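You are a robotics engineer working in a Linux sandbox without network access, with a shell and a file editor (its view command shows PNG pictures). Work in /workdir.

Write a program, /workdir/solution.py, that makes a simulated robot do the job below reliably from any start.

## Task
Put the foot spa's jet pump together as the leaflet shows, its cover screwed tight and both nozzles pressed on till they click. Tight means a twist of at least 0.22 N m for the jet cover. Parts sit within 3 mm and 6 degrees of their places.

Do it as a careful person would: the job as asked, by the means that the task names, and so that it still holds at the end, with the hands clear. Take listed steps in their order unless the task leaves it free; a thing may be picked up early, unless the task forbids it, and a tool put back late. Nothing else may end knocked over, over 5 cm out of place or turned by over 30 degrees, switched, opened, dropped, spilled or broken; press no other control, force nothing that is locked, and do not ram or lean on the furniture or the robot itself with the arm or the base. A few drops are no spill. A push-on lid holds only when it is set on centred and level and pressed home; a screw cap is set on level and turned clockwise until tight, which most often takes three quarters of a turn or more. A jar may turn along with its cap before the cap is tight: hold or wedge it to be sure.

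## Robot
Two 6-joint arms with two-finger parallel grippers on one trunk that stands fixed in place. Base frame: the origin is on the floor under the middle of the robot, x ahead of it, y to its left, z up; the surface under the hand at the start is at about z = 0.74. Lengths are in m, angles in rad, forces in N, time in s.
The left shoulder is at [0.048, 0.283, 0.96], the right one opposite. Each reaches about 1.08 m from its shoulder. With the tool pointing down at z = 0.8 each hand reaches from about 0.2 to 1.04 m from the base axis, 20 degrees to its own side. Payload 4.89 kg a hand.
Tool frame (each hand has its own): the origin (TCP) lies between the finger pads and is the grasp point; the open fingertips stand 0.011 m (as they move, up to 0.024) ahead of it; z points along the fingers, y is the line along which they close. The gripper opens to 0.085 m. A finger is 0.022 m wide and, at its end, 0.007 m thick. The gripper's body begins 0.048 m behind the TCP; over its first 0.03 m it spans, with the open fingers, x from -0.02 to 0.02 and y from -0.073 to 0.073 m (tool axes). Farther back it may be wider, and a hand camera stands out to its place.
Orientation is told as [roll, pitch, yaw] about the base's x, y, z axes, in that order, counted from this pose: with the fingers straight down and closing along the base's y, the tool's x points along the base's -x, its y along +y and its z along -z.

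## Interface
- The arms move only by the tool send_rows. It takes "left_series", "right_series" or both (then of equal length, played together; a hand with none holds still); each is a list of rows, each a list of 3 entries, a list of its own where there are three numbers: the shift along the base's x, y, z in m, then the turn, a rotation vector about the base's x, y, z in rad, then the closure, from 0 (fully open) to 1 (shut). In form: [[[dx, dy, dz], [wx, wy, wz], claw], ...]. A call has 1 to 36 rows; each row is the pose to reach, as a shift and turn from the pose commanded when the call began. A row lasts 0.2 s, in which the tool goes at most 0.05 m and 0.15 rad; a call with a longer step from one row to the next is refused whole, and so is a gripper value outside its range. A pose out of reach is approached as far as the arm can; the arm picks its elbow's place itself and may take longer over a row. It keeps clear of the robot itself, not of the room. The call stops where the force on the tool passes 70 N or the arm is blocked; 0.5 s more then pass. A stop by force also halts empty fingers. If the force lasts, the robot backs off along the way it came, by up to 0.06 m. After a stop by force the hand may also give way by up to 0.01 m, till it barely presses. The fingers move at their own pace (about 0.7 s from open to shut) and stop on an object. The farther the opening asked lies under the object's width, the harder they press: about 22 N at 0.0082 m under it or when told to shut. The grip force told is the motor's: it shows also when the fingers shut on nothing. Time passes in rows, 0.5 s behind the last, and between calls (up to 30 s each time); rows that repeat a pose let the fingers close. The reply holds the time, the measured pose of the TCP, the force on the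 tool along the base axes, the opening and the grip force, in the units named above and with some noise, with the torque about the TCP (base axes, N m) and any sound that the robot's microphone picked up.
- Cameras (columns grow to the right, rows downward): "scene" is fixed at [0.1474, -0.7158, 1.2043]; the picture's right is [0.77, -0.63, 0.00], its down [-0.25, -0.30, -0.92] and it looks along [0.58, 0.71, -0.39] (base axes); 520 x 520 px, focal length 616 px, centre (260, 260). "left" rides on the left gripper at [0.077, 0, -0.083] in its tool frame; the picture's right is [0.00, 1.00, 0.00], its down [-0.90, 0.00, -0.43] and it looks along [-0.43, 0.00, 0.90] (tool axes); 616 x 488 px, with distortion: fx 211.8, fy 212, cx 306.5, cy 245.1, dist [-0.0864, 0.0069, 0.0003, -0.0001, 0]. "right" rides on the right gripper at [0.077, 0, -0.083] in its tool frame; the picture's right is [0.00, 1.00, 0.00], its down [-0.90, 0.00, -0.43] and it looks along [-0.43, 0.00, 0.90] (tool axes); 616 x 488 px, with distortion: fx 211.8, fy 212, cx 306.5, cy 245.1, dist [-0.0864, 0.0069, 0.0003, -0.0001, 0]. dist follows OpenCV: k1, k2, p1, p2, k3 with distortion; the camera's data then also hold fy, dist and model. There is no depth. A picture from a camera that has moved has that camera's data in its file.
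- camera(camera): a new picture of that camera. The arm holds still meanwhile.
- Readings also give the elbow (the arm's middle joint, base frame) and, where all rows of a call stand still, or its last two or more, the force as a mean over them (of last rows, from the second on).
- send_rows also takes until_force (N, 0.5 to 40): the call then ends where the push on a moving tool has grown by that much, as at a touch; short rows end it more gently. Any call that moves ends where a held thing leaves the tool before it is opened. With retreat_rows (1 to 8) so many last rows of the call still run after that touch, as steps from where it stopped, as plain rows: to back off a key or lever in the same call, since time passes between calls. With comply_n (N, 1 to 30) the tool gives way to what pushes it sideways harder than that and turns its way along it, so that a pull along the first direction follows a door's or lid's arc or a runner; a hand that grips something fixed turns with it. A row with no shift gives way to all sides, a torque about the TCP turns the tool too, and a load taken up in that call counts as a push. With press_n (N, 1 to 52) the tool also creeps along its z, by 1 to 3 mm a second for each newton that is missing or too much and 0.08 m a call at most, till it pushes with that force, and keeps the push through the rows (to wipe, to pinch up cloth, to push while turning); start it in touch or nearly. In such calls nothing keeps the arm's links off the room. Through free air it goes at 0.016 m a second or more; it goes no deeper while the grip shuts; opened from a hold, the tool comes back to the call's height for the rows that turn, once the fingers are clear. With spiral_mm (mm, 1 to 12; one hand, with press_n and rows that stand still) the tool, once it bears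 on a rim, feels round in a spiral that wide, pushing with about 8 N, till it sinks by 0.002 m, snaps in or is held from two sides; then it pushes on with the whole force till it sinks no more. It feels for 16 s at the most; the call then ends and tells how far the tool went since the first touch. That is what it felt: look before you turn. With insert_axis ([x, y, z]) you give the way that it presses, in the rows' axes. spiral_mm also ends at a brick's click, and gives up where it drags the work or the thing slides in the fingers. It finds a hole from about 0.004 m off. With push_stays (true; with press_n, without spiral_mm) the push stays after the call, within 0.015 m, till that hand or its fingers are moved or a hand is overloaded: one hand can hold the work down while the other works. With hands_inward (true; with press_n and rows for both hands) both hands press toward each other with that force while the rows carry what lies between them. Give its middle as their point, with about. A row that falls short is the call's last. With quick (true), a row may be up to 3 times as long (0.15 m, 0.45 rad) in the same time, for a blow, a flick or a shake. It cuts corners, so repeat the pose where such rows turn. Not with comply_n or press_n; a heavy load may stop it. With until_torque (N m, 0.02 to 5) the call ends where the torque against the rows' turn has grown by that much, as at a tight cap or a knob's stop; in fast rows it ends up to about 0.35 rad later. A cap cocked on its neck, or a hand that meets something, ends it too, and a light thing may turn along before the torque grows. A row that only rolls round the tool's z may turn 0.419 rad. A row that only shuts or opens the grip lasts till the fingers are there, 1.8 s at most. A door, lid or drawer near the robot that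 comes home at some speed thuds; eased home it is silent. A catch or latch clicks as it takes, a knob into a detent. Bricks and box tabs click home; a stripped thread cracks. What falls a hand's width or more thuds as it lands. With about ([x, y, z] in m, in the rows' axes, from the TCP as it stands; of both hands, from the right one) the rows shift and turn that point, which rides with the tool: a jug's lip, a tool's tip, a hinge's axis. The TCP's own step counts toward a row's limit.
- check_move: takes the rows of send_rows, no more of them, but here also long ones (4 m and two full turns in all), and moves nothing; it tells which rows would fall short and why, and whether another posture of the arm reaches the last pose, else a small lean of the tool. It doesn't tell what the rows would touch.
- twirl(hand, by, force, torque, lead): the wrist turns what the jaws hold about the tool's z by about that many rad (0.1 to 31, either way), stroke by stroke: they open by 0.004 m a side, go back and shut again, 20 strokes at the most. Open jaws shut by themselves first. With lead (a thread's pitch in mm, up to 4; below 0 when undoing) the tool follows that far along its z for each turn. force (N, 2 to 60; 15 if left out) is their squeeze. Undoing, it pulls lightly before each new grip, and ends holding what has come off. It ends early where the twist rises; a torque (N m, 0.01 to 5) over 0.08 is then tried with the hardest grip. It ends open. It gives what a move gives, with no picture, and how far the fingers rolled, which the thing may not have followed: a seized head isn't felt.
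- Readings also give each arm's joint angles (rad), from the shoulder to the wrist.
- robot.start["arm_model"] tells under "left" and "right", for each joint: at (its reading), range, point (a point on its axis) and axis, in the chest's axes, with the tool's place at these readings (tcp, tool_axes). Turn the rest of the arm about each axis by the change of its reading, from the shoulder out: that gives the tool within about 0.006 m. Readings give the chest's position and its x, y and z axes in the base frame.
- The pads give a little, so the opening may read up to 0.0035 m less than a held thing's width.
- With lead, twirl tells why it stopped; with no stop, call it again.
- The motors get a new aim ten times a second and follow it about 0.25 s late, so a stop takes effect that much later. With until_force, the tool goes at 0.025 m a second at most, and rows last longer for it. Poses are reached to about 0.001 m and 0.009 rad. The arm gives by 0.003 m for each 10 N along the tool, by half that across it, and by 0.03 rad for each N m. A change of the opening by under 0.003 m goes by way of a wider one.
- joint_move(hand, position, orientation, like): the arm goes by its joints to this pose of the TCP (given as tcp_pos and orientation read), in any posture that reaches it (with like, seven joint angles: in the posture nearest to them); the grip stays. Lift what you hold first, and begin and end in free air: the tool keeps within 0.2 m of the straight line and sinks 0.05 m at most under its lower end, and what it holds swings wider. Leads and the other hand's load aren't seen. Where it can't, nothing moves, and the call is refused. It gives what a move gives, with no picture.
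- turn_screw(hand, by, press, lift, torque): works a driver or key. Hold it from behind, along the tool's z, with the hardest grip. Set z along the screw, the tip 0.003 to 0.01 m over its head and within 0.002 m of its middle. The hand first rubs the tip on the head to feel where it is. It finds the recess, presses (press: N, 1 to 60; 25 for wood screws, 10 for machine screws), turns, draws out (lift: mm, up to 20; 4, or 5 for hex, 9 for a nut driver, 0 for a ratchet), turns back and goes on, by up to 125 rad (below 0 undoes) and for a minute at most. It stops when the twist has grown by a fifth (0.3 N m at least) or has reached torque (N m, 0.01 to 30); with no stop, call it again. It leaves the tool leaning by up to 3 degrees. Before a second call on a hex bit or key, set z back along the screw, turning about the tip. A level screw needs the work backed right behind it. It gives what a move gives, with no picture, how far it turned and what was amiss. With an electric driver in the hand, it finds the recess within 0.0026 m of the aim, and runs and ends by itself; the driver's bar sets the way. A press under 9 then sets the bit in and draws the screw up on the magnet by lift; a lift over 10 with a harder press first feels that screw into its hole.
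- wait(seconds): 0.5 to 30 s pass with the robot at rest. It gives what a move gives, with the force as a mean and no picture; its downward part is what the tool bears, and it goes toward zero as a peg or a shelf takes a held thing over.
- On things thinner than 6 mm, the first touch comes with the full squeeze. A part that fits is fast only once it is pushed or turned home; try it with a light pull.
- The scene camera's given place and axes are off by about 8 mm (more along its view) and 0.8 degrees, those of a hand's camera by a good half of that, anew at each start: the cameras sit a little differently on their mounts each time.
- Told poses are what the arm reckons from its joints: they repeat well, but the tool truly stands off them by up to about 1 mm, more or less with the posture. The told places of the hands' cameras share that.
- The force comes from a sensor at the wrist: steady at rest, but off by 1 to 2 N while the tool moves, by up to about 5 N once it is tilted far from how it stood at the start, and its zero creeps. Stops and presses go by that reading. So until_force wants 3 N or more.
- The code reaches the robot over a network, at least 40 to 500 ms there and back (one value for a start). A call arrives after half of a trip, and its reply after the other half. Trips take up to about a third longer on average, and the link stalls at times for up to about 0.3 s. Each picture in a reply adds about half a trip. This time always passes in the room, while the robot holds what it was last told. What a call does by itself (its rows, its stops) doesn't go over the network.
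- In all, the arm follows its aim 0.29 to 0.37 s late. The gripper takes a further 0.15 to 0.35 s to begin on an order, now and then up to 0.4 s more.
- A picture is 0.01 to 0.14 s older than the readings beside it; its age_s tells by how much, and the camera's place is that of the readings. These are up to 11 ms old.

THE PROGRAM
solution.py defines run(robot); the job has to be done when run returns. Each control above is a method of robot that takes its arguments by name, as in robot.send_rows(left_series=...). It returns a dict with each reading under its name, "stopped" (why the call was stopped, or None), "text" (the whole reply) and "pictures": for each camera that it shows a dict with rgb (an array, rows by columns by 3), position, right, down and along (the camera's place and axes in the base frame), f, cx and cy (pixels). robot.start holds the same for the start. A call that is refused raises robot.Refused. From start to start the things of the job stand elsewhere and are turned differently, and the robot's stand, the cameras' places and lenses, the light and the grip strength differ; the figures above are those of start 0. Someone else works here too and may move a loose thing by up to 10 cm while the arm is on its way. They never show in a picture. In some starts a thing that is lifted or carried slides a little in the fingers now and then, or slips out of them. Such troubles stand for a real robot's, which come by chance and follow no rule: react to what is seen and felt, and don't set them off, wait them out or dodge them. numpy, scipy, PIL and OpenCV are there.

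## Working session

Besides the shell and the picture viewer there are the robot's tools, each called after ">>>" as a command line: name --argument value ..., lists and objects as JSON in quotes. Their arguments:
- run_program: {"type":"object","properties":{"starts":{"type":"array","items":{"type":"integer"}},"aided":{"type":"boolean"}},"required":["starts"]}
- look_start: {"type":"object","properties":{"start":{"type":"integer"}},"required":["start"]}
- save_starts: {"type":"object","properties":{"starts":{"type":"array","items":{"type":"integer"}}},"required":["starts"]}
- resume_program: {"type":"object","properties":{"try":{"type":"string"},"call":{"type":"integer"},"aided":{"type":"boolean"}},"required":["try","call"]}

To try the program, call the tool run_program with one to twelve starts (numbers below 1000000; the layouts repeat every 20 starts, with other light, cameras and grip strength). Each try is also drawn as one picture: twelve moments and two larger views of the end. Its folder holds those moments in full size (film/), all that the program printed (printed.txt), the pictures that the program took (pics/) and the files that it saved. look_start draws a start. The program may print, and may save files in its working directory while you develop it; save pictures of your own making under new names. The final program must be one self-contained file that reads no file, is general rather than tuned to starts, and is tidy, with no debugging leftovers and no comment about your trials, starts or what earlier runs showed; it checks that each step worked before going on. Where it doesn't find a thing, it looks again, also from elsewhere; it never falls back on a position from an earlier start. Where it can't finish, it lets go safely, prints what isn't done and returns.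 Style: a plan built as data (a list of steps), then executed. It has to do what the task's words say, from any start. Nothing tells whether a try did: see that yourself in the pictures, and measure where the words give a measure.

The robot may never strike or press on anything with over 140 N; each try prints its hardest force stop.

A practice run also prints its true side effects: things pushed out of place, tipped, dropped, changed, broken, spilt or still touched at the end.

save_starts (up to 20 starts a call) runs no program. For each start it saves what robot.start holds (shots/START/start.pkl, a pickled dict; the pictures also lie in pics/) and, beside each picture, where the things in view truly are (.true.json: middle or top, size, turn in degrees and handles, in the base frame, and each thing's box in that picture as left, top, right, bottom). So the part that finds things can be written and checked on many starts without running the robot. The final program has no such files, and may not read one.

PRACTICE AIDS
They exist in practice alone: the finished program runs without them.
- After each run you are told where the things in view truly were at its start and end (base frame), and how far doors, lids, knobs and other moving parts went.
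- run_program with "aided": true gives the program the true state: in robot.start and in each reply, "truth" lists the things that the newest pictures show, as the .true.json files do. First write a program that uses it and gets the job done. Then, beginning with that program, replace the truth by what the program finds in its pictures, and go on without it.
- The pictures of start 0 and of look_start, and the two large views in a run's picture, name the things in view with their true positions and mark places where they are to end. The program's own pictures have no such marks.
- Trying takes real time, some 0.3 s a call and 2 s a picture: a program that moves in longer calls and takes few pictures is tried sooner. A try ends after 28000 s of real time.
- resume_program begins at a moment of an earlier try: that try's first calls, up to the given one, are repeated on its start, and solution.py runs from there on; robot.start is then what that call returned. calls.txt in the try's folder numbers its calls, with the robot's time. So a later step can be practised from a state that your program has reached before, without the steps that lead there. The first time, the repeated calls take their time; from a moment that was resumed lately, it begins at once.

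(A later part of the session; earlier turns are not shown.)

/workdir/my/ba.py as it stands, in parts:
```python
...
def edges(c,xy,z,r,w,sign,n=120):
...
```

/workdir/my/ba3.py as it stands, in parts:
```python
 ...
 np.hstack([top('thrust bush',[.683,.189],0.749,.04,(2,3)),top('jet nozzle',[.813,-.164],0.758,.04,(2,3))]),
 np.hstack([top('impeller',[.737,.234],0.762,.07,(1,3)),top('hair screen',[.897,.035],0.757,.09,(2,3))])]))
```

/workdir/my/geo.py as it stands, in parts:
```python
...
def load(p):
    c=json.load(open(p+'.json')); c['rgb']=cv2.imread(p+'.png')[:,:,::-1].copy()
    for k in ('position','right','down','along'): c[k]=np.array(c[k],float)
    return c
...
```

```bash
mkdir -p /workdir/src; cd /workdir/src; cat > a_vision.py <<'E'
"""Assembles the foot spa's jet pump as its leaflet shows.

Shaft, thrust bush, impeller and hair screen go into the housing, the cover is screwed on
tight, and a nozzle is snapped onto each of its spouts. The job is the list PLAN at the end.
"""
from dataclasses import dataclass

import cv2
import numpy as np
from scipy.ndimage import gaussian_filter1d
from scipy.optimize import least_squares
from scipy.spatial.transform import Rotation

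MM = 0.001
UP = np.array([0.0, 0.0, 1.0])

# ---------------------------------------------------------------- the bench and the kit

TABLE_Z = 0.740
BENCH = (0.32, 1.10, -0.62, 0.70)   # x and y limits of the area that is searched
RIM_Z = TABLE_Z + 0.107             # the housing's rim
SPOUT_ARM = 0.035                   # from the cover's axis to a spout's
SPOUT_TOP = 0.0225                  # above the cover's foot


@dataclass(frozen=True)
class Edge:
    """A visible edge of a round thing. Lengths are in mm, from the middle of its foot."""
    span: str           # "all", "far" or "near" arc of a circle, or a cylinder's "sides"
    radius: float
    height: float
    channel: str        # see View.channel
    step: float         # how much higher the channel is inside the edge than outside
    top: float = 0.0    # where "sides" end


RIM_EDGES = (Edge("far", 43.7, 0, "cream", 0.12), Edge("all", 39.8, 0, "light", -0.15))

# ---------------------------------------------------------------- pictures

CHANNELS = {"light": (1 / 3, 1 / 3, 1 / 3), "red": (1, -1, 0), "blue": (-1, 0, 1),
            "grey": (0.5, -1, 0.5), "cream": (1, -0.5, -0.5)}


def unit(v):
    return v / np.maximum(np.linalg.norm(v, axis=-1, keepdims=True), 1e-12)


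def at(xy, z):
    return np.array([xy[0], xy[1], z], float)


def heading(angle):
    return np.stack([np.cos(angle), np.sin(angle), np.zeros_like(angle, float)], -1)


def around(count):
    return np.arange(count) * 2 * np.pi / count


def wrap(angle, period=2 * np.pi):
    return (angle + period / 2) % period - period / 2


def apart(a, b):
    """Level distance."""
    return np.linalg.norm(np.asarray(a)[..., :2] - np.asarray(b)[..., :2], axis=-1)


class View:
    """A hand camera's picture. The mount is the camera's offset from the TCP and its turn."""

    def __init__(self, picture, tcp, mount):
        self.told_axes = np.stack([picture[k] for k in ("right", "down", "along")], 1)
        self.tcp = np.array(tcp)
        self.focal = np.array([picture["f"], picture.get("fy", picture["f"])])
        self.middle = np.array([picture["cx"], picture["cy"]])
        self.dist = np.array(picture.get("dist", np.zeros(5)), float)
        self.set_mount(mount)
        rgb = cv2.GaussianBlur(np.asarray(picture["rgb"], np.float32), (0, 0), 0.6)
        self.colour = rgb / self._table_colour(rgb)

    def set_mount(self, mount):
        self.eye = self.tcp + self.told_axes @ mount[:3]
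        self.axes = self.told_axes @ Rotation.from_rotvec(mount[3:]).as_matrix()

    def _table_colour(self, rgb):
        x, y = np.meshgrid(np.arange(0.35, 0.95, 0.01), self.eye[1] + np.arange(-0.35, 0.35, 0.01))
        seen = self.sample(rgb, np.stack([x, y, np.full_like(x, TABLE_Z)], -1)).reshape(-1, 3)
        seen = seen[np.isfinite(seen).all(1)]
        if len(seen) < 100:
            seen = rgb[::8, ::8].reshape(-1, 3)
        green = seen[:, 1] - (seen[:, 0] + seen[:, 2]) / 2
        return np.maximum(np.median(seen[green >= np.percentile(green, 50)], 0), 5)

    def channel(self, name):
        """A mix of the colours, in which the table is 1 for "light" and 0 for the others."""
        return self.colour @ np.array(CHANNELS[name], np.float32)

    def project(self, points):
        p = (points - self.eye) @ self.axes
        depth = np.maximum(p[..., 2], 1e-6)
        x, y = p[..., 0] / depth, p[..., 1] / depth
        k1, k2, p1, p2, k3 = self.dist
        r2 = np.minimum(x * x + y * y, 9.0)
        gain = 1 + r2 * (k1 + r2 * (k2 + r2 * k3))
        bent = np.stack([x * gain + 2 * p1 * x * y + p2 * (r2 + 2 * x * x),
                         y * gain + 2 * p2 * x * y + p1 * (r2 + 2 * y * y)], -1)
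        return np.clip(self.middle + self.focal * bent, -5000, 5000)

    @staticmethod
    def lookup(image, pixels):
        """The image at a 2-D array of pixels; NaN outside it."""
        return cv2.remap(image, pixels.astype(np.float32), None, cv2.INTER_LINEAR,
                         borderValue=(np.nan,) * 3)

    def sample(self, image, points):
        return self.lookup(image, self.project(points))


# ---------------------------------------------------------------- finding things roughly

MAP_STEP = 0.002


@dataclass(frozen=True)
class Patch:
    """How a thing shows from afar: its channel steps between two radii (mm) at some height."""
    channel: str
    step: float
    inner: float
    outer: float
    height: float


PATCHES = {
    "housing": Patch("cream", 0.07, 34, 58, 88),
    "block": Patch("blue", 0.25, 28.5, 47, 14),
    "bush": Patch("red", 0.35, 6, 17, 6),
    "impeller": Patch("blue", 0.25, 20, 30, 7),
    "screen": Patch("grey", 0.06, 34, 45, 2),
    "cover": Patch("grey", 0.08, 44, 56, 8),
    "nozzle": Patch("light", -0.45, 3, 17, 14),
}


def spot(view, name):
    """Places on the bench that look like this thing, as (score, xy), the best first."""
    patch = PATCHES[name]
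    xs, ys = np.arange(*BENCH[:2], MAP_STEP), np.arange(*BENCH[2:], MAP_STEP)
    x, y = np.meshgrid(xs, ys, indexing="ij")
    pixels = view.project(np.stack([x, y, np.full_like(x, TABLE_Z + patch.height * MM)], -1))
    pad = 32

    def chart(image):
        return np.pad(view.lookup(image, pixels), pad, constant_values=np.nan)

    def ring(image, radius):
        shifts = pad + np.rint(heading(around(24))[:, :2] * radius * MM / MAP_STEP).astype(int)
        return np.stack([image[i:i + len(xs), j:j + len(ys)] for i, j in shifts])

    light = view.channel("light")
    tint = np.maximum(abs(view.channel("grey")), abs(view.channel("blue")) / 2) / (light + 0.02)
    table = np.clip((0.15 - tint) / 0.06, 0, 1) * (light > 0.4)
    values = chart(view.colour.max(2) if patch.channel == "light" else view.channel(patch.channel))
    steps = np.clip((ring(values, patch.inner) - ring(values, patch.outer)) / patch.step, 0, 1)
    steps *= 0.4 + 0.6 * ring(chart(table.astype(np.float32)), patch.outer)
    score = cv2.GaussianBlur(np.nan_to_num(steps).mean(0), (0, 0), 1.0)
    found = []
    while len(found) < 5 and score.max() > 0.3:
        i, j = np.unravel_index(score.argmax(), score.shape)
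        found.append((float(score[i, j]), np.array([xs[i], ys[j]])))
        score[np.hypot(x - xs[i], y - ys[j]) < patch.outer * MM] = 0
    return found


# ---------------------------------------------------------------- measuring things closely

class Outline:
    """Points on a round thing's visible edges, relative to the middle of its foot."""

    def __init__(self, view, edges, foot, axis=UP):
        self.view = view
        self.images = {e.channel: view.channel(e.channel) for e in edges}
        sight = foot - view.eye
        away = sight - axis * (sight @ axis) + 1e-9
        reach = np.linalg.norm(away)
        away = away / reach
        across = np.cross(axis, away)
        points, normals, owners = [], [], []
        for index, edge in enumerate(edges):
            radius = edge.radius * MM
            limb = np.arccos(-min(1.0, radius / reach))     # where the wall turns into view
            if edge.span == "sides":
                heights = np.tile(np.arange(edge.height, edge.top, 1.2), 2)
                angles = np.repeat([limb, -limb], len(heights) // 2)
            else:
                angles = wrap(around(int(np.clip(6 * edge.radius, 24, 96))))
                if edge.span != "all":
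                    angles = angles[(abs(angles) <= limb) == (edge.span == "far")]
                heights = np.full(len(angles), edge.height)
            outward = np.outer(np.cos(angles), away) + np.outer(np.sin(angles), across)
            points.append(radius * outward + np.outer(heights * MM, axis))
            normals.append(outward)
            owners += [index] * len(angles)
        self.points, self.normals = np.vstack(points), np.vstack(normals)
        self.owners = np.array(owners)
        self.steps = np.array([edges[i].step for i in owners])
        self.channels = np.array([edges[i].channel for i in owners])
        along = np.where(np.array([edges[i].span == "sides" for i in owners])[:, None],
                         axis, np.cross(axis, self.normals))
        pixels = view.project(foot + self.points)
        tangent = unit(view.project(foot + self.points + along * 1e-4) - pixels)
        self.outward = tangent[:, ::-1] * [1, -1]           # the edges' normals in the picture
        moved = view.project(foot + self.points + self.normals * 1e-4) - pixels
        self.outward *= np.sign((moved * self.outward).sum(1))[:, None]

    def _values(self, pixels):
        """Each point's own channel at its row of pixels, in units of its step."""
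        values = np.zeros(pixels.shape[:2])
        for name, image in self.images.items():
            rows = self.channels == name
            if rows.any():
                values[rows] = self.view.lookup(image, pixels[rows])
        return values / self.steps[:, None]

    def match(self, feet):
        """How well (up to 1) the edges show for each of these places."""
        pixels = self.view.project(self.points[:, None] + feet[None])
        out = 1.5 * self.outward[:, None]
        steps = self._values(pixels - out) - self._values(pixels + out)
        return np.nan_to_num(np.tanh(1.5 * steps)).mean(0)

    def trace(self, points, width):
        """Finds the edges within so many pixels of these points; returns the share found."""
        offsets = np.arange(-width - 1, width + 1.01, 0.25)
        pixels = self.view.project(points)
        values = self._values(pixels[:, None] + offsets[:, None] * self.outward[:, None])
        slope = np.nan_to_num(-4 * gaussian_filter1d(values, 2.0, axis=1, order=1, mode="nearest"))
        rows, k = np.arange(len(points)), slope[:, 4:-4].argmax(1) + 4
        before, peak, after = slope[rows, k - 1], slope[rows, k], slope[rows, k + 1]
        self.found = (peak >= before) & (peak >= after) & (peak > 0.1)
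        shift = offsets[k] + 0.125 * (before - after) / np.minimum(before - 2 * peak + after, -1e-9)
        self.traced = pixels + np.where(self.found, shift, 0)[:, None] * self.outward
        return self.found.mean()

    def misses(self, points):
        """Pixels by which these points lie outside the traced edges."""
        return ((self.view.project(points) - self.traced) * self.outward).sum(1)[self.found]

    def agreement(self, points):
        return (abs(self.misses(points)) < 0.8).sum() / len(points)


def grid(*spans):
    """All shifts within the (half width, step) given for x, y and z."""
    axes = [np.arange(-half, half + step / 2, step) for half, step in spans]
    return np.stack(np.meshgrid(*axes), -1).reshape(-1, 3)


def measure(view, edges, foot, within, rise=0.0):
    """Fits an upright thing near this place; its height is free only if rise is given.

    Returns the middle of its foot and the share of its outline that agrees.
    """
    step = np.linalg.norm(foot - view.eye) / view.focal[0] * 1.3
    feet = foot + grid((within, step), (within, step), (rise, 0.003))
    foot = feet[Outline(view, edges, foot).match(feet).argmax()]
    outline = Outline(view, edges, foot)
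    free = np.eye(3)[:3 if rise else 2] * MM
    for width in (2.5, 1.5):
        if outline.trace(foot + outline.points, width) < 0.2:
            return foot, 0.0
        fit = least_squares(lambda q: outline.misses(foot + q @ free + outline.points),
                            np.zeros(len(free)), loss="soft_l1", f_scale=0.5)
        foot = foot + fit.x @ free
    return foot, outline.agreement(foot + outline.points)


def fit_housing(views, rims, mount):
    """Fits the camera's mount and the housing's axis to its rim, seen near `rims` in each view."""
    outlines = [Outline(view, RIM_EDGES, rim) for view, rim in zip(views, rims)]
    for outline, rim in zip(outlines, rims):
        outline.trace(rim + outline.points, 2.0)
    start = at(np.mean(rims, 0), RIM_Z)

    def rim_points(q, outline):
        outline.view.set_mount(mount + q[:6] * MM)
        wider = q[8:][outline.owners, None] * MM * outline.normals
        return start + at(q[6:8] * MM, 0) + outline.points + wider

    def misses(q):
        expected = np.r_[q[:3] / 8, q[3:6] / 12, q[8:] / 0.1]
        return np.concatenate([o.misses(rim_points(q, o)) for o in outlines] + [expected])

    q = least_squares(misses, np.zeros(10)).x
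    for outline in outlines:
        outline.trace(rim_points(q, outline), 1.5)
    q = least_squares(misses, q, loss="soft_l1", f_scale=0.3).x
    agreement = min(o.agreement(rim_points(q, o)) for o in outlines)
    return mount + q[:6] * MM, start[:2] + q[6:8] * MM, agreement
E
cd ../my; cat > t_spot.py <<'E'
import sys; sys.path.insert(0,'../src')
from a_vision import *
import pickle,json,time
N={'block':'drying block','bush':'thrust bush','impeller':'impeller','screen':'hair screen','cover':'jet cover','nozzle':'jet nozzle'}
res={n:([],[],[]) for n in N}; t0=time.time()
for s in range(20):
    d=pickle.load(open(f'../shots/{s}/start.pkl','rb')); T={}
    for c in ['left','right','scene']:
        for t in json.load(open(f'../shots/{s}/pics/000_{c}.true.json'))['things']: T[(t['name'],tuple(t['centre']))]=t
    line=[]
    for k in ('left','right'):
        p=d['pictures'][k]; A=np.stack([p[a] for a in ('right','down','along')],1)
        v=View(p,d[k+'_tcp_pos'],np.r_[A.T@(p['position']-d[k+'_tcp_pos']),0,0,0])
        line.append([(round(a,2),b.round(3).tolist()) for a,b in spot(v,'housing')[:2]])
        for n in N:
            tr=[c for (m,c) in T if m==N[n]]; f=spot(v,n)
            for c in tr:
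                m=[(a,apart(b,c)) for a,b in f if apart(b,c)<0.025]; res[n][0].append(m[0][0] if m else 0)
                if m: res[n][2].append(m[0][1])
            res[n][1].extend((round(a,2),s,k[0],b.round(2).tolist()) for a,b in f if all(apart(b,c)>0.025 for c in tr))
    print(s,*line)
for n in N: print(n,np.sort(res[n][0]).round(2)[::2 if n!='nozzle' else 4],'\n   false',sorted(res[n][1])[::-1][:4],'err',np.median(res[n][2]).round(4))
print(time.time()-t0)
E
python3 t_spot.py
```

```text
0 [(0.65, [0.748, 0.0]), (0.55, [0.932, 0.178])] [(0.74, [0.766, 0.028]), (0.57, [0.912, -0.182])]
1 [(0.76, [0.664, 0.036]), (0.56, [0.852, 0.22])] [(0.81, [0.662, 0.06]), (0.54, [0.85, -0.168])]
2 [(0.62, [0.752, 0.058]), (0.54, [0.926, 0.23])] [(0.74, [0.766, 0.072]), (0.58, [0.93, -0.144])]
3 [(0.82, [0.702, 0.11]), (0.5, [0.864, 0.292])] [(0.82, [0.712, 0.106]), (0.54, [0.962, -0.058])]
4 [(0.8, [0.702, 0.06]), (0.55, [0.86, 0.232])] [(0.73, [0.702, 0.078]), (0.55, [0.834, -0.134])]
5 [(0.7, [0.702, -0.038]), (0.57, [0.838, 0.082])] [(0.82, [0.702, -0.036]), (0.56, [0.826, -0.002])]
6 [(0.77, [0.654, 0.1]), (0.55, [0.848, 0.278])] [(0.77, [0.66, 0.114]), (0.56, [0.848, 0.222])]
7 [(0.87, [0.65, 0.15]), (0.57, [0.858, 0.322])] [(0.75, [0.646, 0.162]), (0.54, [0.83, -0.044])]
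8 [(0.8, [0.71, -0.038]), (0.57, [0.872, 0.154])] [(0.54, [0.858, -0.208]), (0.5, [0.86, -0.094])]
9 [(0.53, [0.898, 0.284]), (0.43, [0.896, 0.2])] [(0.63, [0.76, 0.126]), (0.55, [0.912, -0.08])]
10 [(0.84, [0.706, 0.054]), (0.55, [0.89, 0.202])] [(0.54, [0.708, 0.08]), (0.54, [0.862, -0.142])]
11 [(0.61, [0.72, -0.082]), (0.54, [0.868, 0.174])] [(0.85, [0.708, -0.04]), (0.53, [0.874, -0.158])]
12 [(0.63, [0.654, 0.064]), (0.54, [0.83, 0.226])] [(0.79, [0.66, 0.054]), (0.54, [0.834, -0.132])]
13 [(0.7, [0.702, 0.11]), (0.54, [0.874, 0.262])] [(0.77, [0.714, 0.12]), (0.55, [0.902, -0.09])]
14 [(0.78, [0.71, 0.052]), (0.59, [0.908, 0.26])] [(0.76, [0.704, 0.06]), (0.56, [0.882, 0.144])]
15 [(0.55, [0.83, 0.196]), (0.53, [0.698, 0.0])] [(0.73, [0.706, 0.026]), (0.53, [0.866, -0.14])]
16 [(0.81, [0.65, 0.058]), (0.54, [0.858, 0.318])] [(0.8, [0.66, 0.06]), (0.5, [0.86, 0.052])]
17 [(0.71, [0.802, 0.056]), (0.54, [0.954, 0.28])] [(0.75, [0.824, 0.086]), (0.68, [0.78, 0.034])]
18 [(0.76, [0.72, 0.056]), (0.55, [0.836, 0.27])] [(0.74, [0.722, 0.076]), (0.63, [0.686, 0.03])]
19 [(0.75, [0.708, 0.148]), (0.55, [0.888, 0.336])] [(0.73, [0.722, 0.168]), (0.56, [0.894, 0.264])]
block [0.   0.   0.85 0.87 0.9  0.92 0.92 0.93 0.93 0.94 0.95 0.96 0.97 0.98
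 0.98 0.99 0.99 0.99 0.99 0.99] 
   false [(0.73, 19, 'r', [0.78, 0.47]), (0.73, 6, 'r', [0.8, 0.29]), (0.71, 15, 'r', [0.72, 0.27]), (0.7, 11, 'l', [0.84, 0.12])] err 0.0072
bush [0.   0.52 0.64 0.72 0.81 0.82 0.85 0.86 0.89 0.92 0.93 0.94 0.95 0.95
 0.95 0.95 0.96 0.96 0.96 0.96] 
   false [(0.35, 1, 'r', [0.4, -0.6]), (0.31, 16, 'r', [0.39, -0.6]), (0.31, 10, 'r', [0.43, -0.6]), (0.31, 7, 'r', [0.38, -0.49])] err 0.0061
impeller [0.58 0.65 0.68 0.69 0.7  0.71 0.74 0.75 0.76 0.79 0.8  0.83 0.83 0.84
 0.86 0.87 0.88 0.89 0.91 0.93] 
   false [(0.53, 14, 'r', [0.74, 0.23]), (0.5, 14, 'r', [0.77, 0.22]), (0.5, 13, 'r', [0.57, 0.16]), (0.49, 11, 'l', [0.71, 0.11])] err 0.0081
screen [0.   0.   0.   0.   0.47 0.69 0.73 0.76 0.77 0.79 0.8  0.8  0.81 0.82
 0.83 0.86 0.89 0.91 0.92 0.97] 
   false [(0.83, 1, 'l', [0.55, 0.09]), (0.8, 14, 'l', [0.77, 0.22]), (0.79, 17, 'l', [0.7, 0.22]), (0.78, 12, 'l', [0.55, 0.18])] err 0.0085
cover [0.   0.4  0.47 0.69 0.78 0.82 0.84 0.85 0.85 0.87 0.89 0.9  0.9  0.91
 0.94 0.95 0.95 0.96 0.98 0.98] 
   false [(0.88, 1, 'l', [0.7, -0.34]), (0.5, 18, 'r', [0.91, -0.09]), (0.48, 13, 'r', [0.98, -0.07]), (0.48, 7, 'r', [0.91, -0.01])] err 0.0071
nozzle [0.   0.82 0.93 0.94 0.94 0.94 0.95 0.95 0.95 0.95 0.96 0.96 0.96 0.97
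 0.97 0.98 0.98 0.98 0.99 0.99] 
   false [(0.97, 1, 'l', [0.53, -0.28]), (0.83, 3, 'l', [0.79, 0.27]), (0.82, 15, 'l', [0.64, -0.17]), (0.81, 18, 'r', [0.73, -0.24])] err 0.0071
13.887243270874023
```

```bash
cd /workdir/src; python3 - <<'E'
s=open('a_vision.py').read()
a=s.index('@dataclass(frozen=True)\nclass Patch'); b=s.index('def spot')
s=s[:a]+'''@dataclass(frozen=True)
class Patch:
    """How a thing shows from afar: the least of its colour mixes steps between two radii (mm)."""
    mixes: tuple
    step: float
    inner: float
    outer: float
    height: float


BLUE, RED, CREAM = ((-1, 0, 1),), ((1, -1, 0), (1, 0, -1)), ((1, 0, -1), (0, 1, 0))
GREY, BLACK = ((1.5, -1.5, 0), (0, -1, 1)), ((-1, 0, 0), (0, -1, 0), (0, 0, -1))
PATCHES = {
    "housing": Patch(CREAM, 0.12, 34, 58, 88),
    "block": Patch(BLUE, 0.25, 28.5, 47, 14),
    "bush": Patch(RED, 0.35, 6, 17, 6),
    "impeller": Patch(BLUE, 0.25, 20, 30, 7),
    "screen": Patch(GREY, 0.06, 34, 45, 2),
    "cover": Patch(GREY, 0.08, 44, 56, 8),
    "nozzle": Patch(BLACK, 0.45, 3, 17, 14),
}


'''+s[b:]
s=s.replace('''chart(view.colour.max(2) if patch.channel == "light" else view.channel(patch.channel))''','''chart((view.colour @ np.array(patch.mixes, np.float32).T).min(2))''')
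s=s.replace('''    pad = 32
''','''    pixels[np.hypot(x - view.eye[0], y - view.eye[1]) > 1.7 * (view.eye[2] - TABLE_Z)] = -9
    pad = 32
''')
s=s.replace('"cream": (1, -0.5, -0.5)','"cream": (1, -0.25, -0.75)')
open('a_vision.py','w').write(s)
E
cat > b_hand.py <<'E'


# ---------------------------------------------------------------- the arms

FULL_GAP = 0.085
MAX_STRETCH = 0.985
TRAVEL_Z = RIM_Z + 0.075            # a TCP height at which anything held clears the housing


class Trouble(Exception):
    """A step did not go as it should; it may be tried again."""


class Dropped(Trouble):
    """The held part has left the fingers."""


def pose(yaw, lean=0.0):
    """A hand's turn from straight down; lean tips the fingers away from the camera."""
    return Rotation.from_euler("yz", [-lean, yaw])


def tip_length(gap):
    """How far the fingertips stand ahead of the TCP."""
    return np.sqrt(0.057 ** 2 - (gap / 2 - 0.0055) ** 2) - 0.0329


class Hand:
    """One arm. It keeps track of the commanded pose, from which all rows are counted."""

    def __init__(self, robot, side):
        self.robot, self.side = robot, side
        self.read(robot.start)
        self.aim, self.turn = self.pos, self.measured_turn
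        self.claw = 1 - min(1.0, self.gap / FULL_GAP)
        self.holding = False
        self.mount = None           # of its camera, see View
        self.housing = None         # the housing's axis as this arm reckons it
        self.rest = np.array([0.40, 0.60 if side == "left" else -0.60, 1.05])
        model = robot.start["arm_model"][side]
        joints, axes = np.array(model["point"]), np.array(model["axis"])
        self.shoulder = joints[0] + robot.start["chest position"]
        self.length = sum(np.linalg.norm(np.cross(joints[b] - joints[a], axes[1]))
                          for a, b in ((1, 3), (3, 4)))
        self.offset = (joints[6] - joints[0]) @ axes[1]
        self.wrist = abs((joints[6] - joints[4]) @ axes[5])
        self.tool = abs((model["tcp"] - joints[5]) @ axes[6])

    def read(self, reply):
        self.reply = reply
        self.pos = np.array(reply[f"{self.side}_tcp_pos"])
        self.measured_turn = Rotation.from_euler("xyz", reply[f"{self.side}_orientation"])
        self.gap = reply[f"{self.side}_finger_gap"]
        self.force = np.array(reply[f"{self.side}_wrist_force"])
        self.twist = reply[f"{self.side}_moment"][2]
        return reply

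    def bearing(self, place):
        """The yaw at which the wrist is in the middle of its range there."""
        x, y = np.asarray(place)[:2] - self.shoulder[:2]
        return np.arctan2(y, x) - np.arcsin(np.clip(self.offset / np.hypot(x, y), -1, 1))

    def stretch(self, pos, turn):
        """How far the arm is stretched at this pose; 1 is a straight elbow."""
        back = turn.apply(UP)
        wrist = pos + back * self.tool
        across = heading(self.bearing(wrist) + np.pi / 2)
        end = wrist - across * self.offset - unit(np.cross(across, back)) * self.wrist
        return np.linalg.norm(end - self.shoulder) / self.length

    def in_reach(self, pos, turn):
        """This place, drawn towards the shoulder as far as it has to be."""
        inward = unit(at(self.shoulder - pos, 0))
        while self.stretch(pos, turn) > MAX_STRETCH:
            pos = pos + 0.002 * inward
        return pos

    def slide(self, pos, turn, shares, **options):
        """Sends rows at these shares of the way to a pose; returns why they stopped, if so."""
        shift, swing = pos - self.aim, (turn * self.turn.inv()).as_rotvec()
        return self.play(shift, swing, shares, **options)

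    def play(self, shift, swing, shares, **options):
        rows = [[(shift * s).tolist(), (swing * s).tolist(), float(self.claw)] for s in shares]
        stopped = self.read(self.robot.send_rows(**{f"{self.side}_series": rows}, **options))["stopped"]
        share = 1.0
        if stopped:
            shares = np.linspace(0, 1, 2001)[:, None]
            turns = Rotation.from_rotvec(shares * swing) * self.turn * self.measured_turn.inv()
            off = np.linalg.norm(self.aim + shares * shift - self.pos, axis=1)
            share = shares[np.hypot(off, 0.1 * turns.magnitude()).argmin(), 0]
        self.aim = self.aim + share * shift
        self.turn = Rotation.from_rotvec(share * swing) * self.turn
        if self.holding and self.gap < 0.003:
            self.holding = False
            raise Dropped("it slipped out of the fingers")
        return stopped

    def move(self, pos, turn=None, gap=None, speed=0.22):
        """Goes straight through free air, starting and ending gently."""
        turn = self.turn if turn is None else turn
        if gap is not None:
            self.claw = 1 - gap / FULL_GAP
        angle = (turn * self.turn.inv()).magnitude()
        yaws = [self.bearing(p) + wrap(t.as_euler("xyz")[2] - self.bearing(p))
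                for p, t in ((self.aim, self.turn), (pos, turn))]
        steps = max(np.linalg.norm(pos - self.aim) / (0.2 * speed), angle / 0.14)
        if steps > 30 or abs(yaws[1] - yaws[0]) > 2.5:
            self.move((self.aim + pos) / 2, pose(np.mean(yaws) - yaws[0]) * self.turn, speed=speed)
            return self.move(pos, turn, speed=speed)
        pace = np.r_[0.5, np.ones(int(steps)), 0.5, 0.15]
        stopped = self.slide(pos, turn, np.cumsum(pace) / pace.sum())
        if stopped or np.linalg.norm(self.pos - self.aim) > 0.004:
            self.aim = self.pos
            raise Trouble(f"the {self.side} arm did not get where it was sent ({stopped})")

    def lower(self, pos, force=4.0, step=0.002):
        """Feels its way to a place; returns whether it touched something on the way."""
        count = int(np.clip(np.ceil(np.linalg.norm(pos - self.aim) / step), 1, 36))
        return bool(self.slide(pos, self.turn, np.arange(1, count + 1) / count, until_force=force))

    def travel(self, pos, turn, gap=None):
        """Goes over everything on the bench to a pose."""
        height = max(TRAVEL_Z, pos[2])
        if self.aim[2] < TRAVEL_Z - 0.001:
            self.move(self.in_reach(at(self.aim, TRAVEL_Z), self.turn))
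        self.move(self.in_reach(at(pos, height), turn), turn, gap)
        if pos[2] < height:
            self.move(pos)

    def set_gap(self, gap):
        self.claw, self.holding = 1 - gap / FULL_GAP, False
        self.slide(self.aim, self.turn, [0])

    def look(self):
        picture = self.robot.camera(camera=self.side)["pictures"][self.side]
        if self.mount is None:
            offset = np.asarray(picture["position"]) - self.pos
            self.mount = np.r_[[offset @ picture[k] for k in ("right", "down", "along")], 0, 0, 0]
        return View(picture, self.pos, self.mount)
E
cat > c_job0.py <<'E'


@dataclass(frozen=True)
class Part:
    name: str
    height: float
    radius: float
    width: float
    grip: float
    seat: float
    entry: float
    edges: tuple

PARTS = {p.name: p for p in (
    Part("shaft", .038, .004, .008, .024, .799, .809, (Edge("far", 3.6, 37.7, "blue", -0.3), Edge("sides", 4, 15, "blue", -0.3, 36))),
    Part("bush", .009, .010, .020, .002, .809, .837, (Edge("far", 10, 9, "red", 0.5), Edge("all", 4.3, 9, "red", -0.3), Edge("sides", 10, 2, "red", 0.4, 9))),
    Part("impeller", .022, .026, .018, .0155, .818, .837, (Edge("far", 26, 5, "blue", 0.3), Edge("near", 26, 0, "blue", 0.25), Edge("all", 4.3, 22, "blue", -0.2))),
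    Part("screen", .017, .0395, .012, .006, .841, .847, (Edge("all", 39.5, 1.5, "grey", 0.08), Edge("far", 6, 17, "light", -0.25), Edge("sides", 6, 6, "light", -0.25, 16))),
    Part("cover", .028, .049, .040, .017, .844, .847, (Edge("far", 48.5, 11.5, "grey", 0.1), Edge("near", 48.5, 0, "grey", 0.1))),
    Part("nozzle", .018, .009, .015, .0105, .856, .862, (Edge("far", 7.5, 18, "light", -0.35), Edge("sides", 7.5, 11, "light", -0.3, 18), Edge("all", 2.5, 18, "light", -0.1))),
)}

def spouts(view, foot):
    """The cover's yaw and middle"""
    light = view.channel("light")
    angles = np.arange(0, np.pi, 0.015)
    mouths = foot + UP * SPOUT_TOP + SPOUT_ARM * heading(np.r_[angles, angles + np.pi])
    ring = lambda r: np.nan_to_num(view.sample(light, mouths[:, None] + r * MM * heading(around(12))))
    dark = np.sort(ring(3.8), 1)[:, :6].mean(1) - ring(1.2).mean(1)
    yaw = angles[dark.reshape(2, -1).sum(0).argmax()]
    res = [measure(view, (Edge("all", 2.7, 0, "light", -0.15),), foot + UP * SPOUT_TOP + s * SPOUT_ARM * heading(yaw), 0.002) for s in (1, -1)]
    d = res[0][0] - res[1][0]
    note('spouts', yaw, np.arctan2(d[1], d[0]), np.linalg.norm(d), (res[0][0] + res[1][0]) / 2, res[0][1], res[1][1])
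    return yaw

def run(robot):
    hands = [Hand(robot, s) for s in ("left", "right")]
    L, R = hands
    def use(h):
        for o in hands:
            if o is not h and np.linalg.norm(o.aim - o.rest) > 0.01: o.travel(o.rest, pose(o.bearing(o.rest)))
        return h
    use(L).travel(np.array([0.76, 0.08, 1.02]), pose(0))
    rough = spot(tag(L.look(), 'first'), 'housing'); note('housing', rough[:2]); H = rough[0][1]
    seen = {}
    def update(view):
        for n in PATCHES:
            if n == 'housing': continue
            f = [(s, xy) for s, xy in spot(view, n) if s > 0.68 and apart(xy, H) > 0.085 and not (n == 'nozzle' and any(apart(xy, q) < .04 for _, q in seen.get('screen', [])))]
            old = [(s * .9, xy) for s, xy in seen.get(n, []) if all(apart(xy, q) > 0.025 for _, q in f)]
            seen[n] = sorted(f + old, key=lambda t: -t[0])[:2 if n == 'nozzle' else 1]
    for h in (R, L):
        use(h); b = h.bearing(H); views = []; rims = []; c = H
        for ahead, z, yaw in ((0.05, 0.95, 0), (0, 0.89, 1.3), (0, 0.89, 0), (0, 0.89, -1.3)):
            t = pose(b + yaw); p = h.in_reach(at(c, z) + ahead * heading(b), t)
            (h.move if views else h.travel)(p, t, FULL_GAP)
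            v = tag(h.look(), 'cal'); rim, q = measure(v, RIM_EDGES, at(c, RIM_Z), 0.022, 0.015); views.append(v); rims.append(rim); c = np.mean(rims, 0); note('rim', rim, q)
        m0 = h.mount; h.mount, h.housing, q = fit_housing(views, rims, h.mount); H = h.housing
        note('cal', h.side, h.mount - m0, h.housing, q, h.stretch(at(H, .92), pose(0)))
        t = pose(0, 0.15); h.travel(h.in_reach(at(H + [0.08, 0.17 if h is L else -0.17], 1.0), t), t); update(tag(h.look(), 'survey'))
    note('seen', seen)
    spout_yaw = None; side = 1
    for name in ("shaft", "bush", "impeller", "screen", "cover", "nozzle", "nozzle"):
        part = PARTS[name]; key = 'block' if name == 'shaft' else name
        try:
          for attempt in range(3):
            if not seen[key]: raise Trouble('not seen')
            xy = seen[key][0][1]
            h = min(hands, key=lambda h: max(h.stretch(at(xy, .82), pose(0)), h.stretch(at(H, .92), pose(0)) + 0.04 * (name == 'nozzle')))
            if max(h.stretch(at(xy, .82), pose(0)), h.stretch(at(H, .92), pose(0)) + 0.04 * (name == 'nozzle')) > MAX_STRETCH: raise Trouble('reach')
            use(h); b = h.bearing(xy)
            def cost(y): return abs(y - b) * .01 - min(0.11, apart(xy - 0.077 * heading(y)[:2], H)) - min(0.075, *[apart(xy + s * 0.05 * heading(y + np.pi / 2)[:2], H) for s in (1, -1)])
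            yaw = min(b + np.arange(-2.4, 2.41, 0.2), key=cost); gap = part.width + 0.025
            h.travel(h.in_reach(at(xy, TRAVEL_Z), pose(yaw)), pose(yaw), FULL_GAP); v = tag(h.look(), 'high', name)
            f = [q for s, q in spot(v, key) if s > .65 and apart(q, xy) < 0.02]
            if not f: seen[key].pop(0); update(v); continue
            z0 = TABLE_Z + 0.006 * (name == 'shaft')
            foot, q = measure(v, part.edges, at(f[0], z0), 0.008); note('high', name, foot, q, true(name, foot))
            if name == 'cover':
                sy = spouts(v, foot); yaw = min([y for y in b + wrap(sy - b + np.array([0, np.pi])) if abs(y - b) < 2.8], key=cost)
                h.move(h.aim, pose(yaw))
            h.move(at(foot, z0 + part.height + 0.036), pose(yaw), FULL_GAP if name in ('cover', 'screen') else gap)
            v = tag(h.look(), 'low', name); foot, q = measure(v, part.edges, foot, 0.006); note('low', name, foot, q, true(name, foot))
            if q > 0.45: break
            h.travel(h.in_reach(at(xy, 0.97), pose(yaw)), pose(yaw), FULL_GAP); seen[key].pop(0); update(tag(h.look(), 'again'))
          else: raise Trouble('not found')
          seen[key].pop(0)
          if name == 'cover': spouts(v, foot)
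          zt = part.grip + tip_length(part.width)
          h.move(at(foot, h.aim[2] - 0.008), gap=gap)
          if h.lower(at(foot, z0 + zt), step=0.004): note('touched early', h.pos)
          tag(h.look(), 'down', name)
          h.set_gap(0); h.holding = True; tag(h.look(), 'gripped', name); note('gripped', h.gap, h.reply[h.side + '_finger_force'], held(h, name))
          hold = h.turn.inv().apply(foot - h.pos); hold[1] = 0
          h.move(h.in_reach(at(h.aim, TRAVEL_Z), h.turn)); tag(h.look(), 'lifted', name); note('lifted', held(h, name))
          goal = h.housing; b = h.bearing(goal); t = pose(b)
          if name == 'cover': t = pose(b + np.pi / 2)
          if name == 'nozzle':
              if spout_yaw is None: raise Trouble('no cover')
              side = -side; goal = goal + side * SPOUT_ARM * heading(spout_yaw)[:2]; t = pose(b + wrap(spout_yaw - b, np.pi))
          h.travel(at(goal, part.entry + 0.004) - t.apply(hold), t); tag(h.look(), 'over', name); note('over', held(h, name))
          touched = h.lower(at(goal, part.seat - 0.004) - t.apply(hold), step=0.0015); note('placed', touched, (h.pos + t.apply(hold))[2] - part.seat, h.force, held(h, name))
          if name == 'nozzle':
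              h.lower(h.aim - 0.025 * UP, 16, 0.001); note('pressed', (h.pos + t.apply(hold))[2], h.force, h.reply.get('heard'))
          if name == 'cover':
              for k in range(6):
                  st = h.play(-UP * 0.0015, -UP * np.pi, np.arange(1, 25) / 24, until_torque=0.15); tag(h.look(), 'stroke'); note('stroke', st, h.pos, h.force, h.twist, h.turn.as_euler('xyz'), h.reply[h.side + '_orientation'], true('cover'))
                  if st:
                      for j in range(10):
                          h.play(0 * UP, -UP * 0.03, [.5, 1]); note('tighten', h.twist, h.reply[h.side + '_orientation'][2], h.force)
                          if abs(h.twist) > 0.33: break
                      break
                  z = h.pos[2]; h.set_gap(0.052); h.move(at(goal, z + 0.012)); h.play(0 * UP, UP * np.pi, np.arange(1, 10) / 9); h.move(at(goal, z)); h.set_gap(0)
          h.set_gap(part.width + 0.008); h.move(at(h.aim, 0.905)); h.move(at(h.housing, 0.895 if name not in ('cover', 'nozzle') else 0.905), gap=FULL_GAP)
          v = tag(h.look(), 'after', name); note('after', true(name, h.pos))
          h.move(h.in_reach(at(h.housing, 0.895) + 0.06 * heading(b), pose(b)), pose(b)); v = tag(h.look(), 'after2', name)
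          if name == 'cover': spout_yaw = spouts(v, at(h.housing, 0.839))
        except Trouble as e:
            note('TROUBLE', name, e)
            if 'reach' in str(e): seen[key].pop(0)
            else:
                robot.wait(seconds=2); tag(h.look(), 'trouble', name); note(true(name, h.pos), h.pos, h.gap); h.set_gap(FULL_GAP); h.move(h.in_reach(at(h.aim, 0.95), h.turn)); tag(h.look(), 'trouble2', name)
E
cat > z_dev.py <<'E'


# ======== development harness ========
import pickle as _pk, time as _time
_LOG = []; _STATE = {}
_NAMES = {'block':'drying block','bush':'thrust bush','impeller':'impeller','screen':'hair screen','cover':'jet cover','nozzle':'jet nozzle','shaft':'ceramic shaft'}
_F = open('notes.txt', 'w')
def _fmt(a):
    if isinstance(a, np.ndarray): return '[' + ' '.join(_fmt(x) for x in a.tolist()) + ']' if a.ndim else _fmt(float(a))
    if isinstance(a, (float, np.floating)): return '%.4g' % round(float(a), 4)
    if isinstance(a, (list, tuple)): return '(' + ' '.join(_fmt(x) for x in a) + ')'
    if isinstance(a, dict): return '{' + ' '.join(f'{k}:{_fmt(x)}' for k, x in a.items()) + '}'
    return str(a)
def note(*a):
    _F.write('%d ' % _STATE.get('n', 0) + ' '.join(_fmt(x) for x in a) + '\n'); _F.flush()
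def tag(view, *a):
    _LOG[-1]['tag'] = a
    return view
def true(name, near=None):
    T = [t for t in _STATE.get('truth') or [] if t['name'] == _NAMES[name]]
    if not T: return None
    t = min(T, key=lambda t: 0 if near is None else np.linalg.norm(np.array(t['centre']) - near))
    return (t['centre'], t['yaw'], t['tilt'])
def held(h, name):
    t = true(name, h.pos)
    return t and ((h.turn.inv().apply(np.array(t[0]) - h.pos) * 1000).round(1), t[2])
class _Spy:
    def __init__(s, r): s.r = r
    def __getattr__(s, k):
        f = getattr(s.r, k)
        if k in ('start', 'Refused'): return f
        def g(**kw):
            r = f(**kw); _STATE['n'] = _STATE.get('n', 0) + 1
            if k == 'camera': _STATE['truth'] = r.get('truth')
            ex = [l for l in r['text'].split('\n') if not l.startswith(('t:', 'left_', 'right_', 'chest', 'left joints', 'right joints', 'taken')) and 'changed by as much as' not in l]
            if ex: note('  >>', ex)
            return r
        return g
_look = Hand.look
def _look2(self):
    import sys
    cam = self.robot.camera
    def grab(**kw):
        r = cam(**kw); _STATE['pic'] = r['pictures'][self.side]; return r
    self.robot.camera = grab
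    try: v = _look(self)
    finally: del self.robot.camera
    p = dict(_STATE['pic']); p.pop('rgb')
    _LOG.append(dict(pic=p, n=_STATE['n'], tcp=self.pos, mount=self.mount, turn=self.turn.as_rotvec(), gap=self.gap, side=self.side, housing=self.housing, truth=_STATE['truth'], tag=(sys._getframe(1).f_code.co_name,)))
    return v
Hand.look = _look2
_run = run
def run(robot):
    t0 = _time.process_time()
    try: _run(_Spy(robot))
    finally:
        _pk.dump(_LOG, open('log.pkl', 'wb')); note('cpu', _time.process_time() - t0)
E
cd ..; cat src/a_vision.py src/b_hand.py src/c_job0.py src/z_dev.py > solution.py; cd my; python3 t_spot.py | cut -c1-150 | sed -n '1,20p' | awk '{print $1,$2,$5,"|",$8,$11}' | tr '\n' ' '; df -h /workdir | tail -1
```

```text
0 [(0.62, (0.35, | [(0.73, (0.46, 1 [(0.75, [(0.77, | (0.45,  2 [(0.59, (0.32, | [(0.63, (0.59, 3 [(0.77, [(0.75, | (0.41,  4 [(0.79, [(0.66, | (0.46,  5 [(0.66, [(0.76, | (0.33,  6 [(0.73, (0.31, | [(0.75, (0.44, 7 [(0.82, (0.31, | [(0.72, (0.52, 8 [(0.74, (0.31, | [(0.41, (0.3, 9 [(0.33, (0.31, | [(0.58, (0.42, 10 [(0.79, (0.31, | [(0.53, (0.42, 11 [(0.59, (0.41, | [(0.77, (0.36, 12 [(0.61, [(0.73, | (0.44,  13 [(0.66, [(0.75, | (0.42,  14 [(0.76, (0.31, | [(0.7, (0.43, 15 [(0.49, (0.31, | [(0.7, (0.42, 16 [(0.78, [(0.77, | (0.32,  17 [(0.66, (0.36, | [(0.71, (0.62, 18 [(0.74, (0.35, | [(0.71, (0.59, 19 [(0.7, [(0.71, | (0.41,  /dev/vda        252G  1.6G   80G   2% /
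```

>>> run_program --starts '[1]' --aided true

```text
start 1: the program ran to its end; ended at 281 s after 182 calls; force stops 0; side effects: none; picture: runs/009_start1/film.png
truly, at the start (base frame, m): ceramic shaft middle [0.546, 0.113, 0.765], turned -98.0 degrees; thrust bush middle [0.607, 0.38, 0.744], turned 48.0 degrees; impeller middle [0.784, 0.25, 0.751], turned -108.0 degrees; hair screen middle [0.659, -0.134, 0.748], turned -138.0 degrees; jet cover middle [0.695, -0.304, 0.754], turned 173.0 degrees; jet nozzle middle [0.529, -0.254, 0.749], turned -89.0 degrees; jet nozzle middle [0.749, -0.095, 0.749], turned -107.0 degrees; drying block middle [0.546, 0.113, 0.749], turned -98.0 degrees
truly, at the end (base frame, m): ceramic shaft middle [0.657, 0.06, 0.818], turned -100.0 degrees; impeller middle [0.657, 0.06, 0.829], turned -125.0 degrees; hair screen middle [0.657, 0.06, 0.85], turned -123.0 degrees; jet cover middle [0.657, 0.06, 0.853], turned 128.0 degrees; jet nozzle middle [0.529, -0.254, 0.749], turned -89.0 degrees; jet nozzle middle [0.679, 0.032, 0.861], turned -151.0 degrees; drying block middle [0.546, 0.113, 0.749], turned -98.0 degrees; leaflet middle [0.969, 0.04, 0.873], turned -93.0 degrees
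```

```bash
cd /workdir; cut -c1-260 runs/009*/notes.txt; du -sh runs/009*
```

```text
3 housing ((0.8933 [0.654 0.052]))
6 rim [0.6626 0.0572 0.8479] 0.7708
8 rim [0.6604 0.063 0.8483] 0.9627
10 rim [0.662 0.0575 0.8486] 0.9202
12 rim [0.6574 0.0549 0.8488] 0.9018
12 cal right [0.0013 -0.0024 0.0001 0.0054 0.0132 0.0021] [0.6578 0.0592] 0.8125 0.8383
18 rim [0.6535 0.0553 0.8554] 0.8698
20 rim [0.6601 0.0551 0.8566] 0.9689
22 rim [0.6535 0.0561 0.8563] 0.9509
24 rim [0.6526 0.0624 0.8563] 0.9212
24 cal left [0.0039 -0.001 0.0099 0.0059 0.0072 0.0061] [0.6573 0.0598] 0.9323 0.7569
27 seen {block:((0.6171 [0.55 0.112])) bush:((0.9655 [0.608 0.38])) impeller:((0.9332 [0.782 0.25])) screen:((0.9186 [0.658 -0.134])) cover:((0.8652 [0.698 -0.308])) nozzle:((0.9476 [0.748 -0.092]) (0.7001 [1.02 0.47]))}
29 high shaft [0.5465 0.1132 0.746] 0.898 ((0.546 0.113 0.765) -98 0)
31 low shaft [0.5469 0.1135 0.746] 0.8776 ((0.546 0.113 0.765) -98 0)
36 gripped 0.008 41.1 ([-1.2 -0.8 -29] 0)
38 lifted ([-0.6 -0 -28.9] 0)
41 over ([-0.9 0.1 -28.8] 0)
42 placed True -0.0001 [0 0.5 0.7] ([-0.7 0.1 -14.9] 0)
46 after ((0.657 0.06 0.818) -100 0)
51 high bush [0.6066 0.3803 0.74] 0.7429 ((0.607 0.38 0.744) 48 0)
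53 low bush [0.6068 0.3805 0.74] 0.8714 ((0.607 0.38 0.744) 48 0)
58 gripped 0.0196 40.8 ([-0.3 -0.7 -20.9] 0)
60 lifted ([-0.1 -0.1 -21.6] 0)
63 over ([-0.4 -1.2 -20.7] 0)
64 placed True -0.0002 [0.2 0.5 0.6] ([-0.2 -1.3 11.3] 0)
68 after ((0.657 0.06 0.813) 19 0)
73 high impeller [0.7842 0.2502 0.74] 0.8843 ((0.784 0.25 0.751) -108 0)
75 low impeller [0.7847 0.2503 0.74] 0.8512 ((0.784 0.25 0.751) -108 0)
80 gripped 0.0172 40.9 ([-0.9 -0.6 -28.8] 0)
82 lifted ([-1.7 -0.6 -28.6] 0)
85 over ([-1 0.1 -28.7] 0)
86 placed True 0.0001 [0.7 0.1 0.7] ([-1.1 0.3 -5.9] 0)
90 after ((0.657 0.06 0.829) -125 0)
96 high screen [0.6606 -0.1356 0.74] 0.6015 ((0.659 -0.134 0.748) -138 0)
98 low screen [0.6598 -0.1347 0.74] 0.7143 ((0.659 -0.134 0.748) -138 0)
103 gripped 0.014 40.3 ([-0.5 0.9 -21.1] 0)
105 lifted ([-0.4 0.4 -21.7] 0)
108 over ([-0.5 0.7 -21.9] 0)
109 placed True 0.0003 [0.5 0.1 0.5] ([-0.4 0.7 -12.4] 0)
113 after ((0.657 0.06 0.85) -123 0)
118 high cover [0.6961 -0.3058 0.74] 0.9375 ((0.695 -0.304 0.754) 173 0)
118 spouts 3.015 3.01 0.0718 [0.695 -0.3057 0.7625] 1 1
121 low cover [0.6961 -0.3058 0.74] 0.6146 ((0.695 -0.304 0.754) 173 0)
121 spouts 2.82 2.824 0.071 [0.6963 -0.3058 0.7625] 0.5 0.4583
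126 gripped 0.04 40.2 ([-1.2 0.9 -24.6] 0)
128 lifted ([-0.8 1 -24.9] 0)
131 over ([-0.3 0.9 -24.9] 0)
132 placed True -0.0002 [0.7 0.8 0.2] ([-0.5 1 -18.4] 0)
134 stroke None [0.6582 0.0585 0.881] [2.6 -1.4 -0.4] 0.07 [0 0 -1.071] (0.005 -0.002 -1.072) ((0.657 0.06 0.856) 118 0)
141 stroke None [0.6579 0.0585 0.8796] [1.9 -2 0.3] 0.07 [0 0 -1.071] (0.009 0.002 -1.068) ((0.657 0.06 0.855) -62 0)
147   >> (stopped in row 24 (right hand): the torque grew by the amount asked; the commanded pose is now the measured one)
148 stroke stopped in row 24 (right hand): the torque grew by the amount asked; the commanded pose is now the measured one [0.6582 0.0587 0.8781] [1.3 0.2 0.3] -0.21 [0 0 -0.7642] (0.005 -0.002 -0.764) ((0.657 0.06 0.853) 135 0)
149 tighten 0.26 -0.775 [1 0.7 -0.2]
150 tighten 0.28 -0.806 [1.3 0.4 0.3]
151 tighten 0.31 -0.834 [1.4 0.4 0.3]
152 tighten 0.33 -0.864 [0.8 0.5 -0.1]
153 tighten 0.36 -0.892 [1.1 0.6 -0.5]
157 after ((0.657 0.06 0.853) 128 0)
159 spouts 2.235 2.237 0.0706 [0.6575 0.059 0.8615] 1 1
162 high nozzle [0.7499 -0.0965 0.74] 1 ((0.749 -0.095 0.749) -107 0)
164 low nozzle [0.7495 -0.096 0.74] 1 ((0.749 -0.095 0.749) -107 0)
169 gripped 0.0152 40.4 ([-0.5 1.4 -25.4] 0)
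171 lifted ([-0.2 1.1 -25.7] 0)
174 over ([-1.7 -0.2 -26.4] 1)
175 placed True 0.0023 [0.6 0.5 0] ([-1.7 -0.8 -18.7] 1)
176   >> (heard: snap)
176 pressed 0.8525 [0.8 0.7 1.1] snap
180 after ((0.679 0.032 0.861) -151 3)
182 TROUBLE nozzle reach
182 cpu 8.085
27M	runs/009_start1
```

```bash
cd /workdir/src; python3 - <<'E'
s=open('a_vision.py').read()
s=s.replace('''    def __init__(self, picture, tcp, mount):
''','''    def __init__(self, picture, tcp, turn, gap, mount):
''').replace('''        self.tcp = np.array(tcp)
''','''        self.tcp, self.turn, self.gap = np.array(tcp), turn, gap
''').replace('''    @staticmethod
    def lookup''','''    def hidden(self, points):
        """Whether the camera's own gripper is in the way of these points."""
        axes = self.turn.as_matrix()
        eye, rays = (self.eye - self.tcp) @ axes, (points - self.eye) @ axes
        cross = eye + rays * (-0.012 - eye[0]) / np.maximum(rays[..., :1], 1e-6)
        beside = 1.35 * abs(cross[..., 1]) > self.gap / 2 - 0.005
        return (cross[..., 2] > -tip_length(self.gap) - 0.003) & (beside | (cross[..., 2] > 0.035))

    @staticmethod
    def lookup''').replace('''    pixels = view.project(np.stack([x, y, np.full_like(x, TABLE_Z + patch.height * MM)], -1))
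    pixels[np.hypot(x - view.eye[0], y - view.eye[1]) > 1.7 * (view.eye[2] - TABLE_Z)] = -9
''','''    points = np.stack([x, y, np.full_like(x, TABLE_Z + patch.height * MM)], -1)
    pixels = view.project(points)
    pixels[view.hidden(points) | (apart(points, view.eye) > 1.7 * (view.eye[2] - TABLE_Z))] = -9
''')
h=open('b_hand.py').read()
t=h[h.index('def tip_length'):h.index('class Hand')]
h=h.replace(t,'').replace('View(picture, self.pos, self.mount)','View(picture, self.pos, self.turn, self.gap, self.mount)')
s=s.replace('class View:',t+'class View:')
open('a_vision.py','w').write(s); open('b_hand.py','w').write(h)
j=open('c_job0.py').read()
j=j.replace('''        t = pose(0, 0.15); h.travel(h.in_reach(at(H + [0.08, 0.17 if h is L else -0.17], 1.0), t), t); update(tag(h.look(), 'survey'))''','''        for d in ((0.2, 0.1), (0.02, 0.2)):
            t = pose(0); h.travel(h.in_reach(at(H + [d[0], d[1] if h is L else -d[1]], 1.0), t), t); update(tag(h.look(), 'survey'))''').replace('s * .9,','s * .99,')
open('c_job0.py','w').write(j)
E
cd ..; cat src/a_vision.py src/b_hand.py src/c_job0.py src/z_dev.py > solution.py
```

```text
(no output)
```

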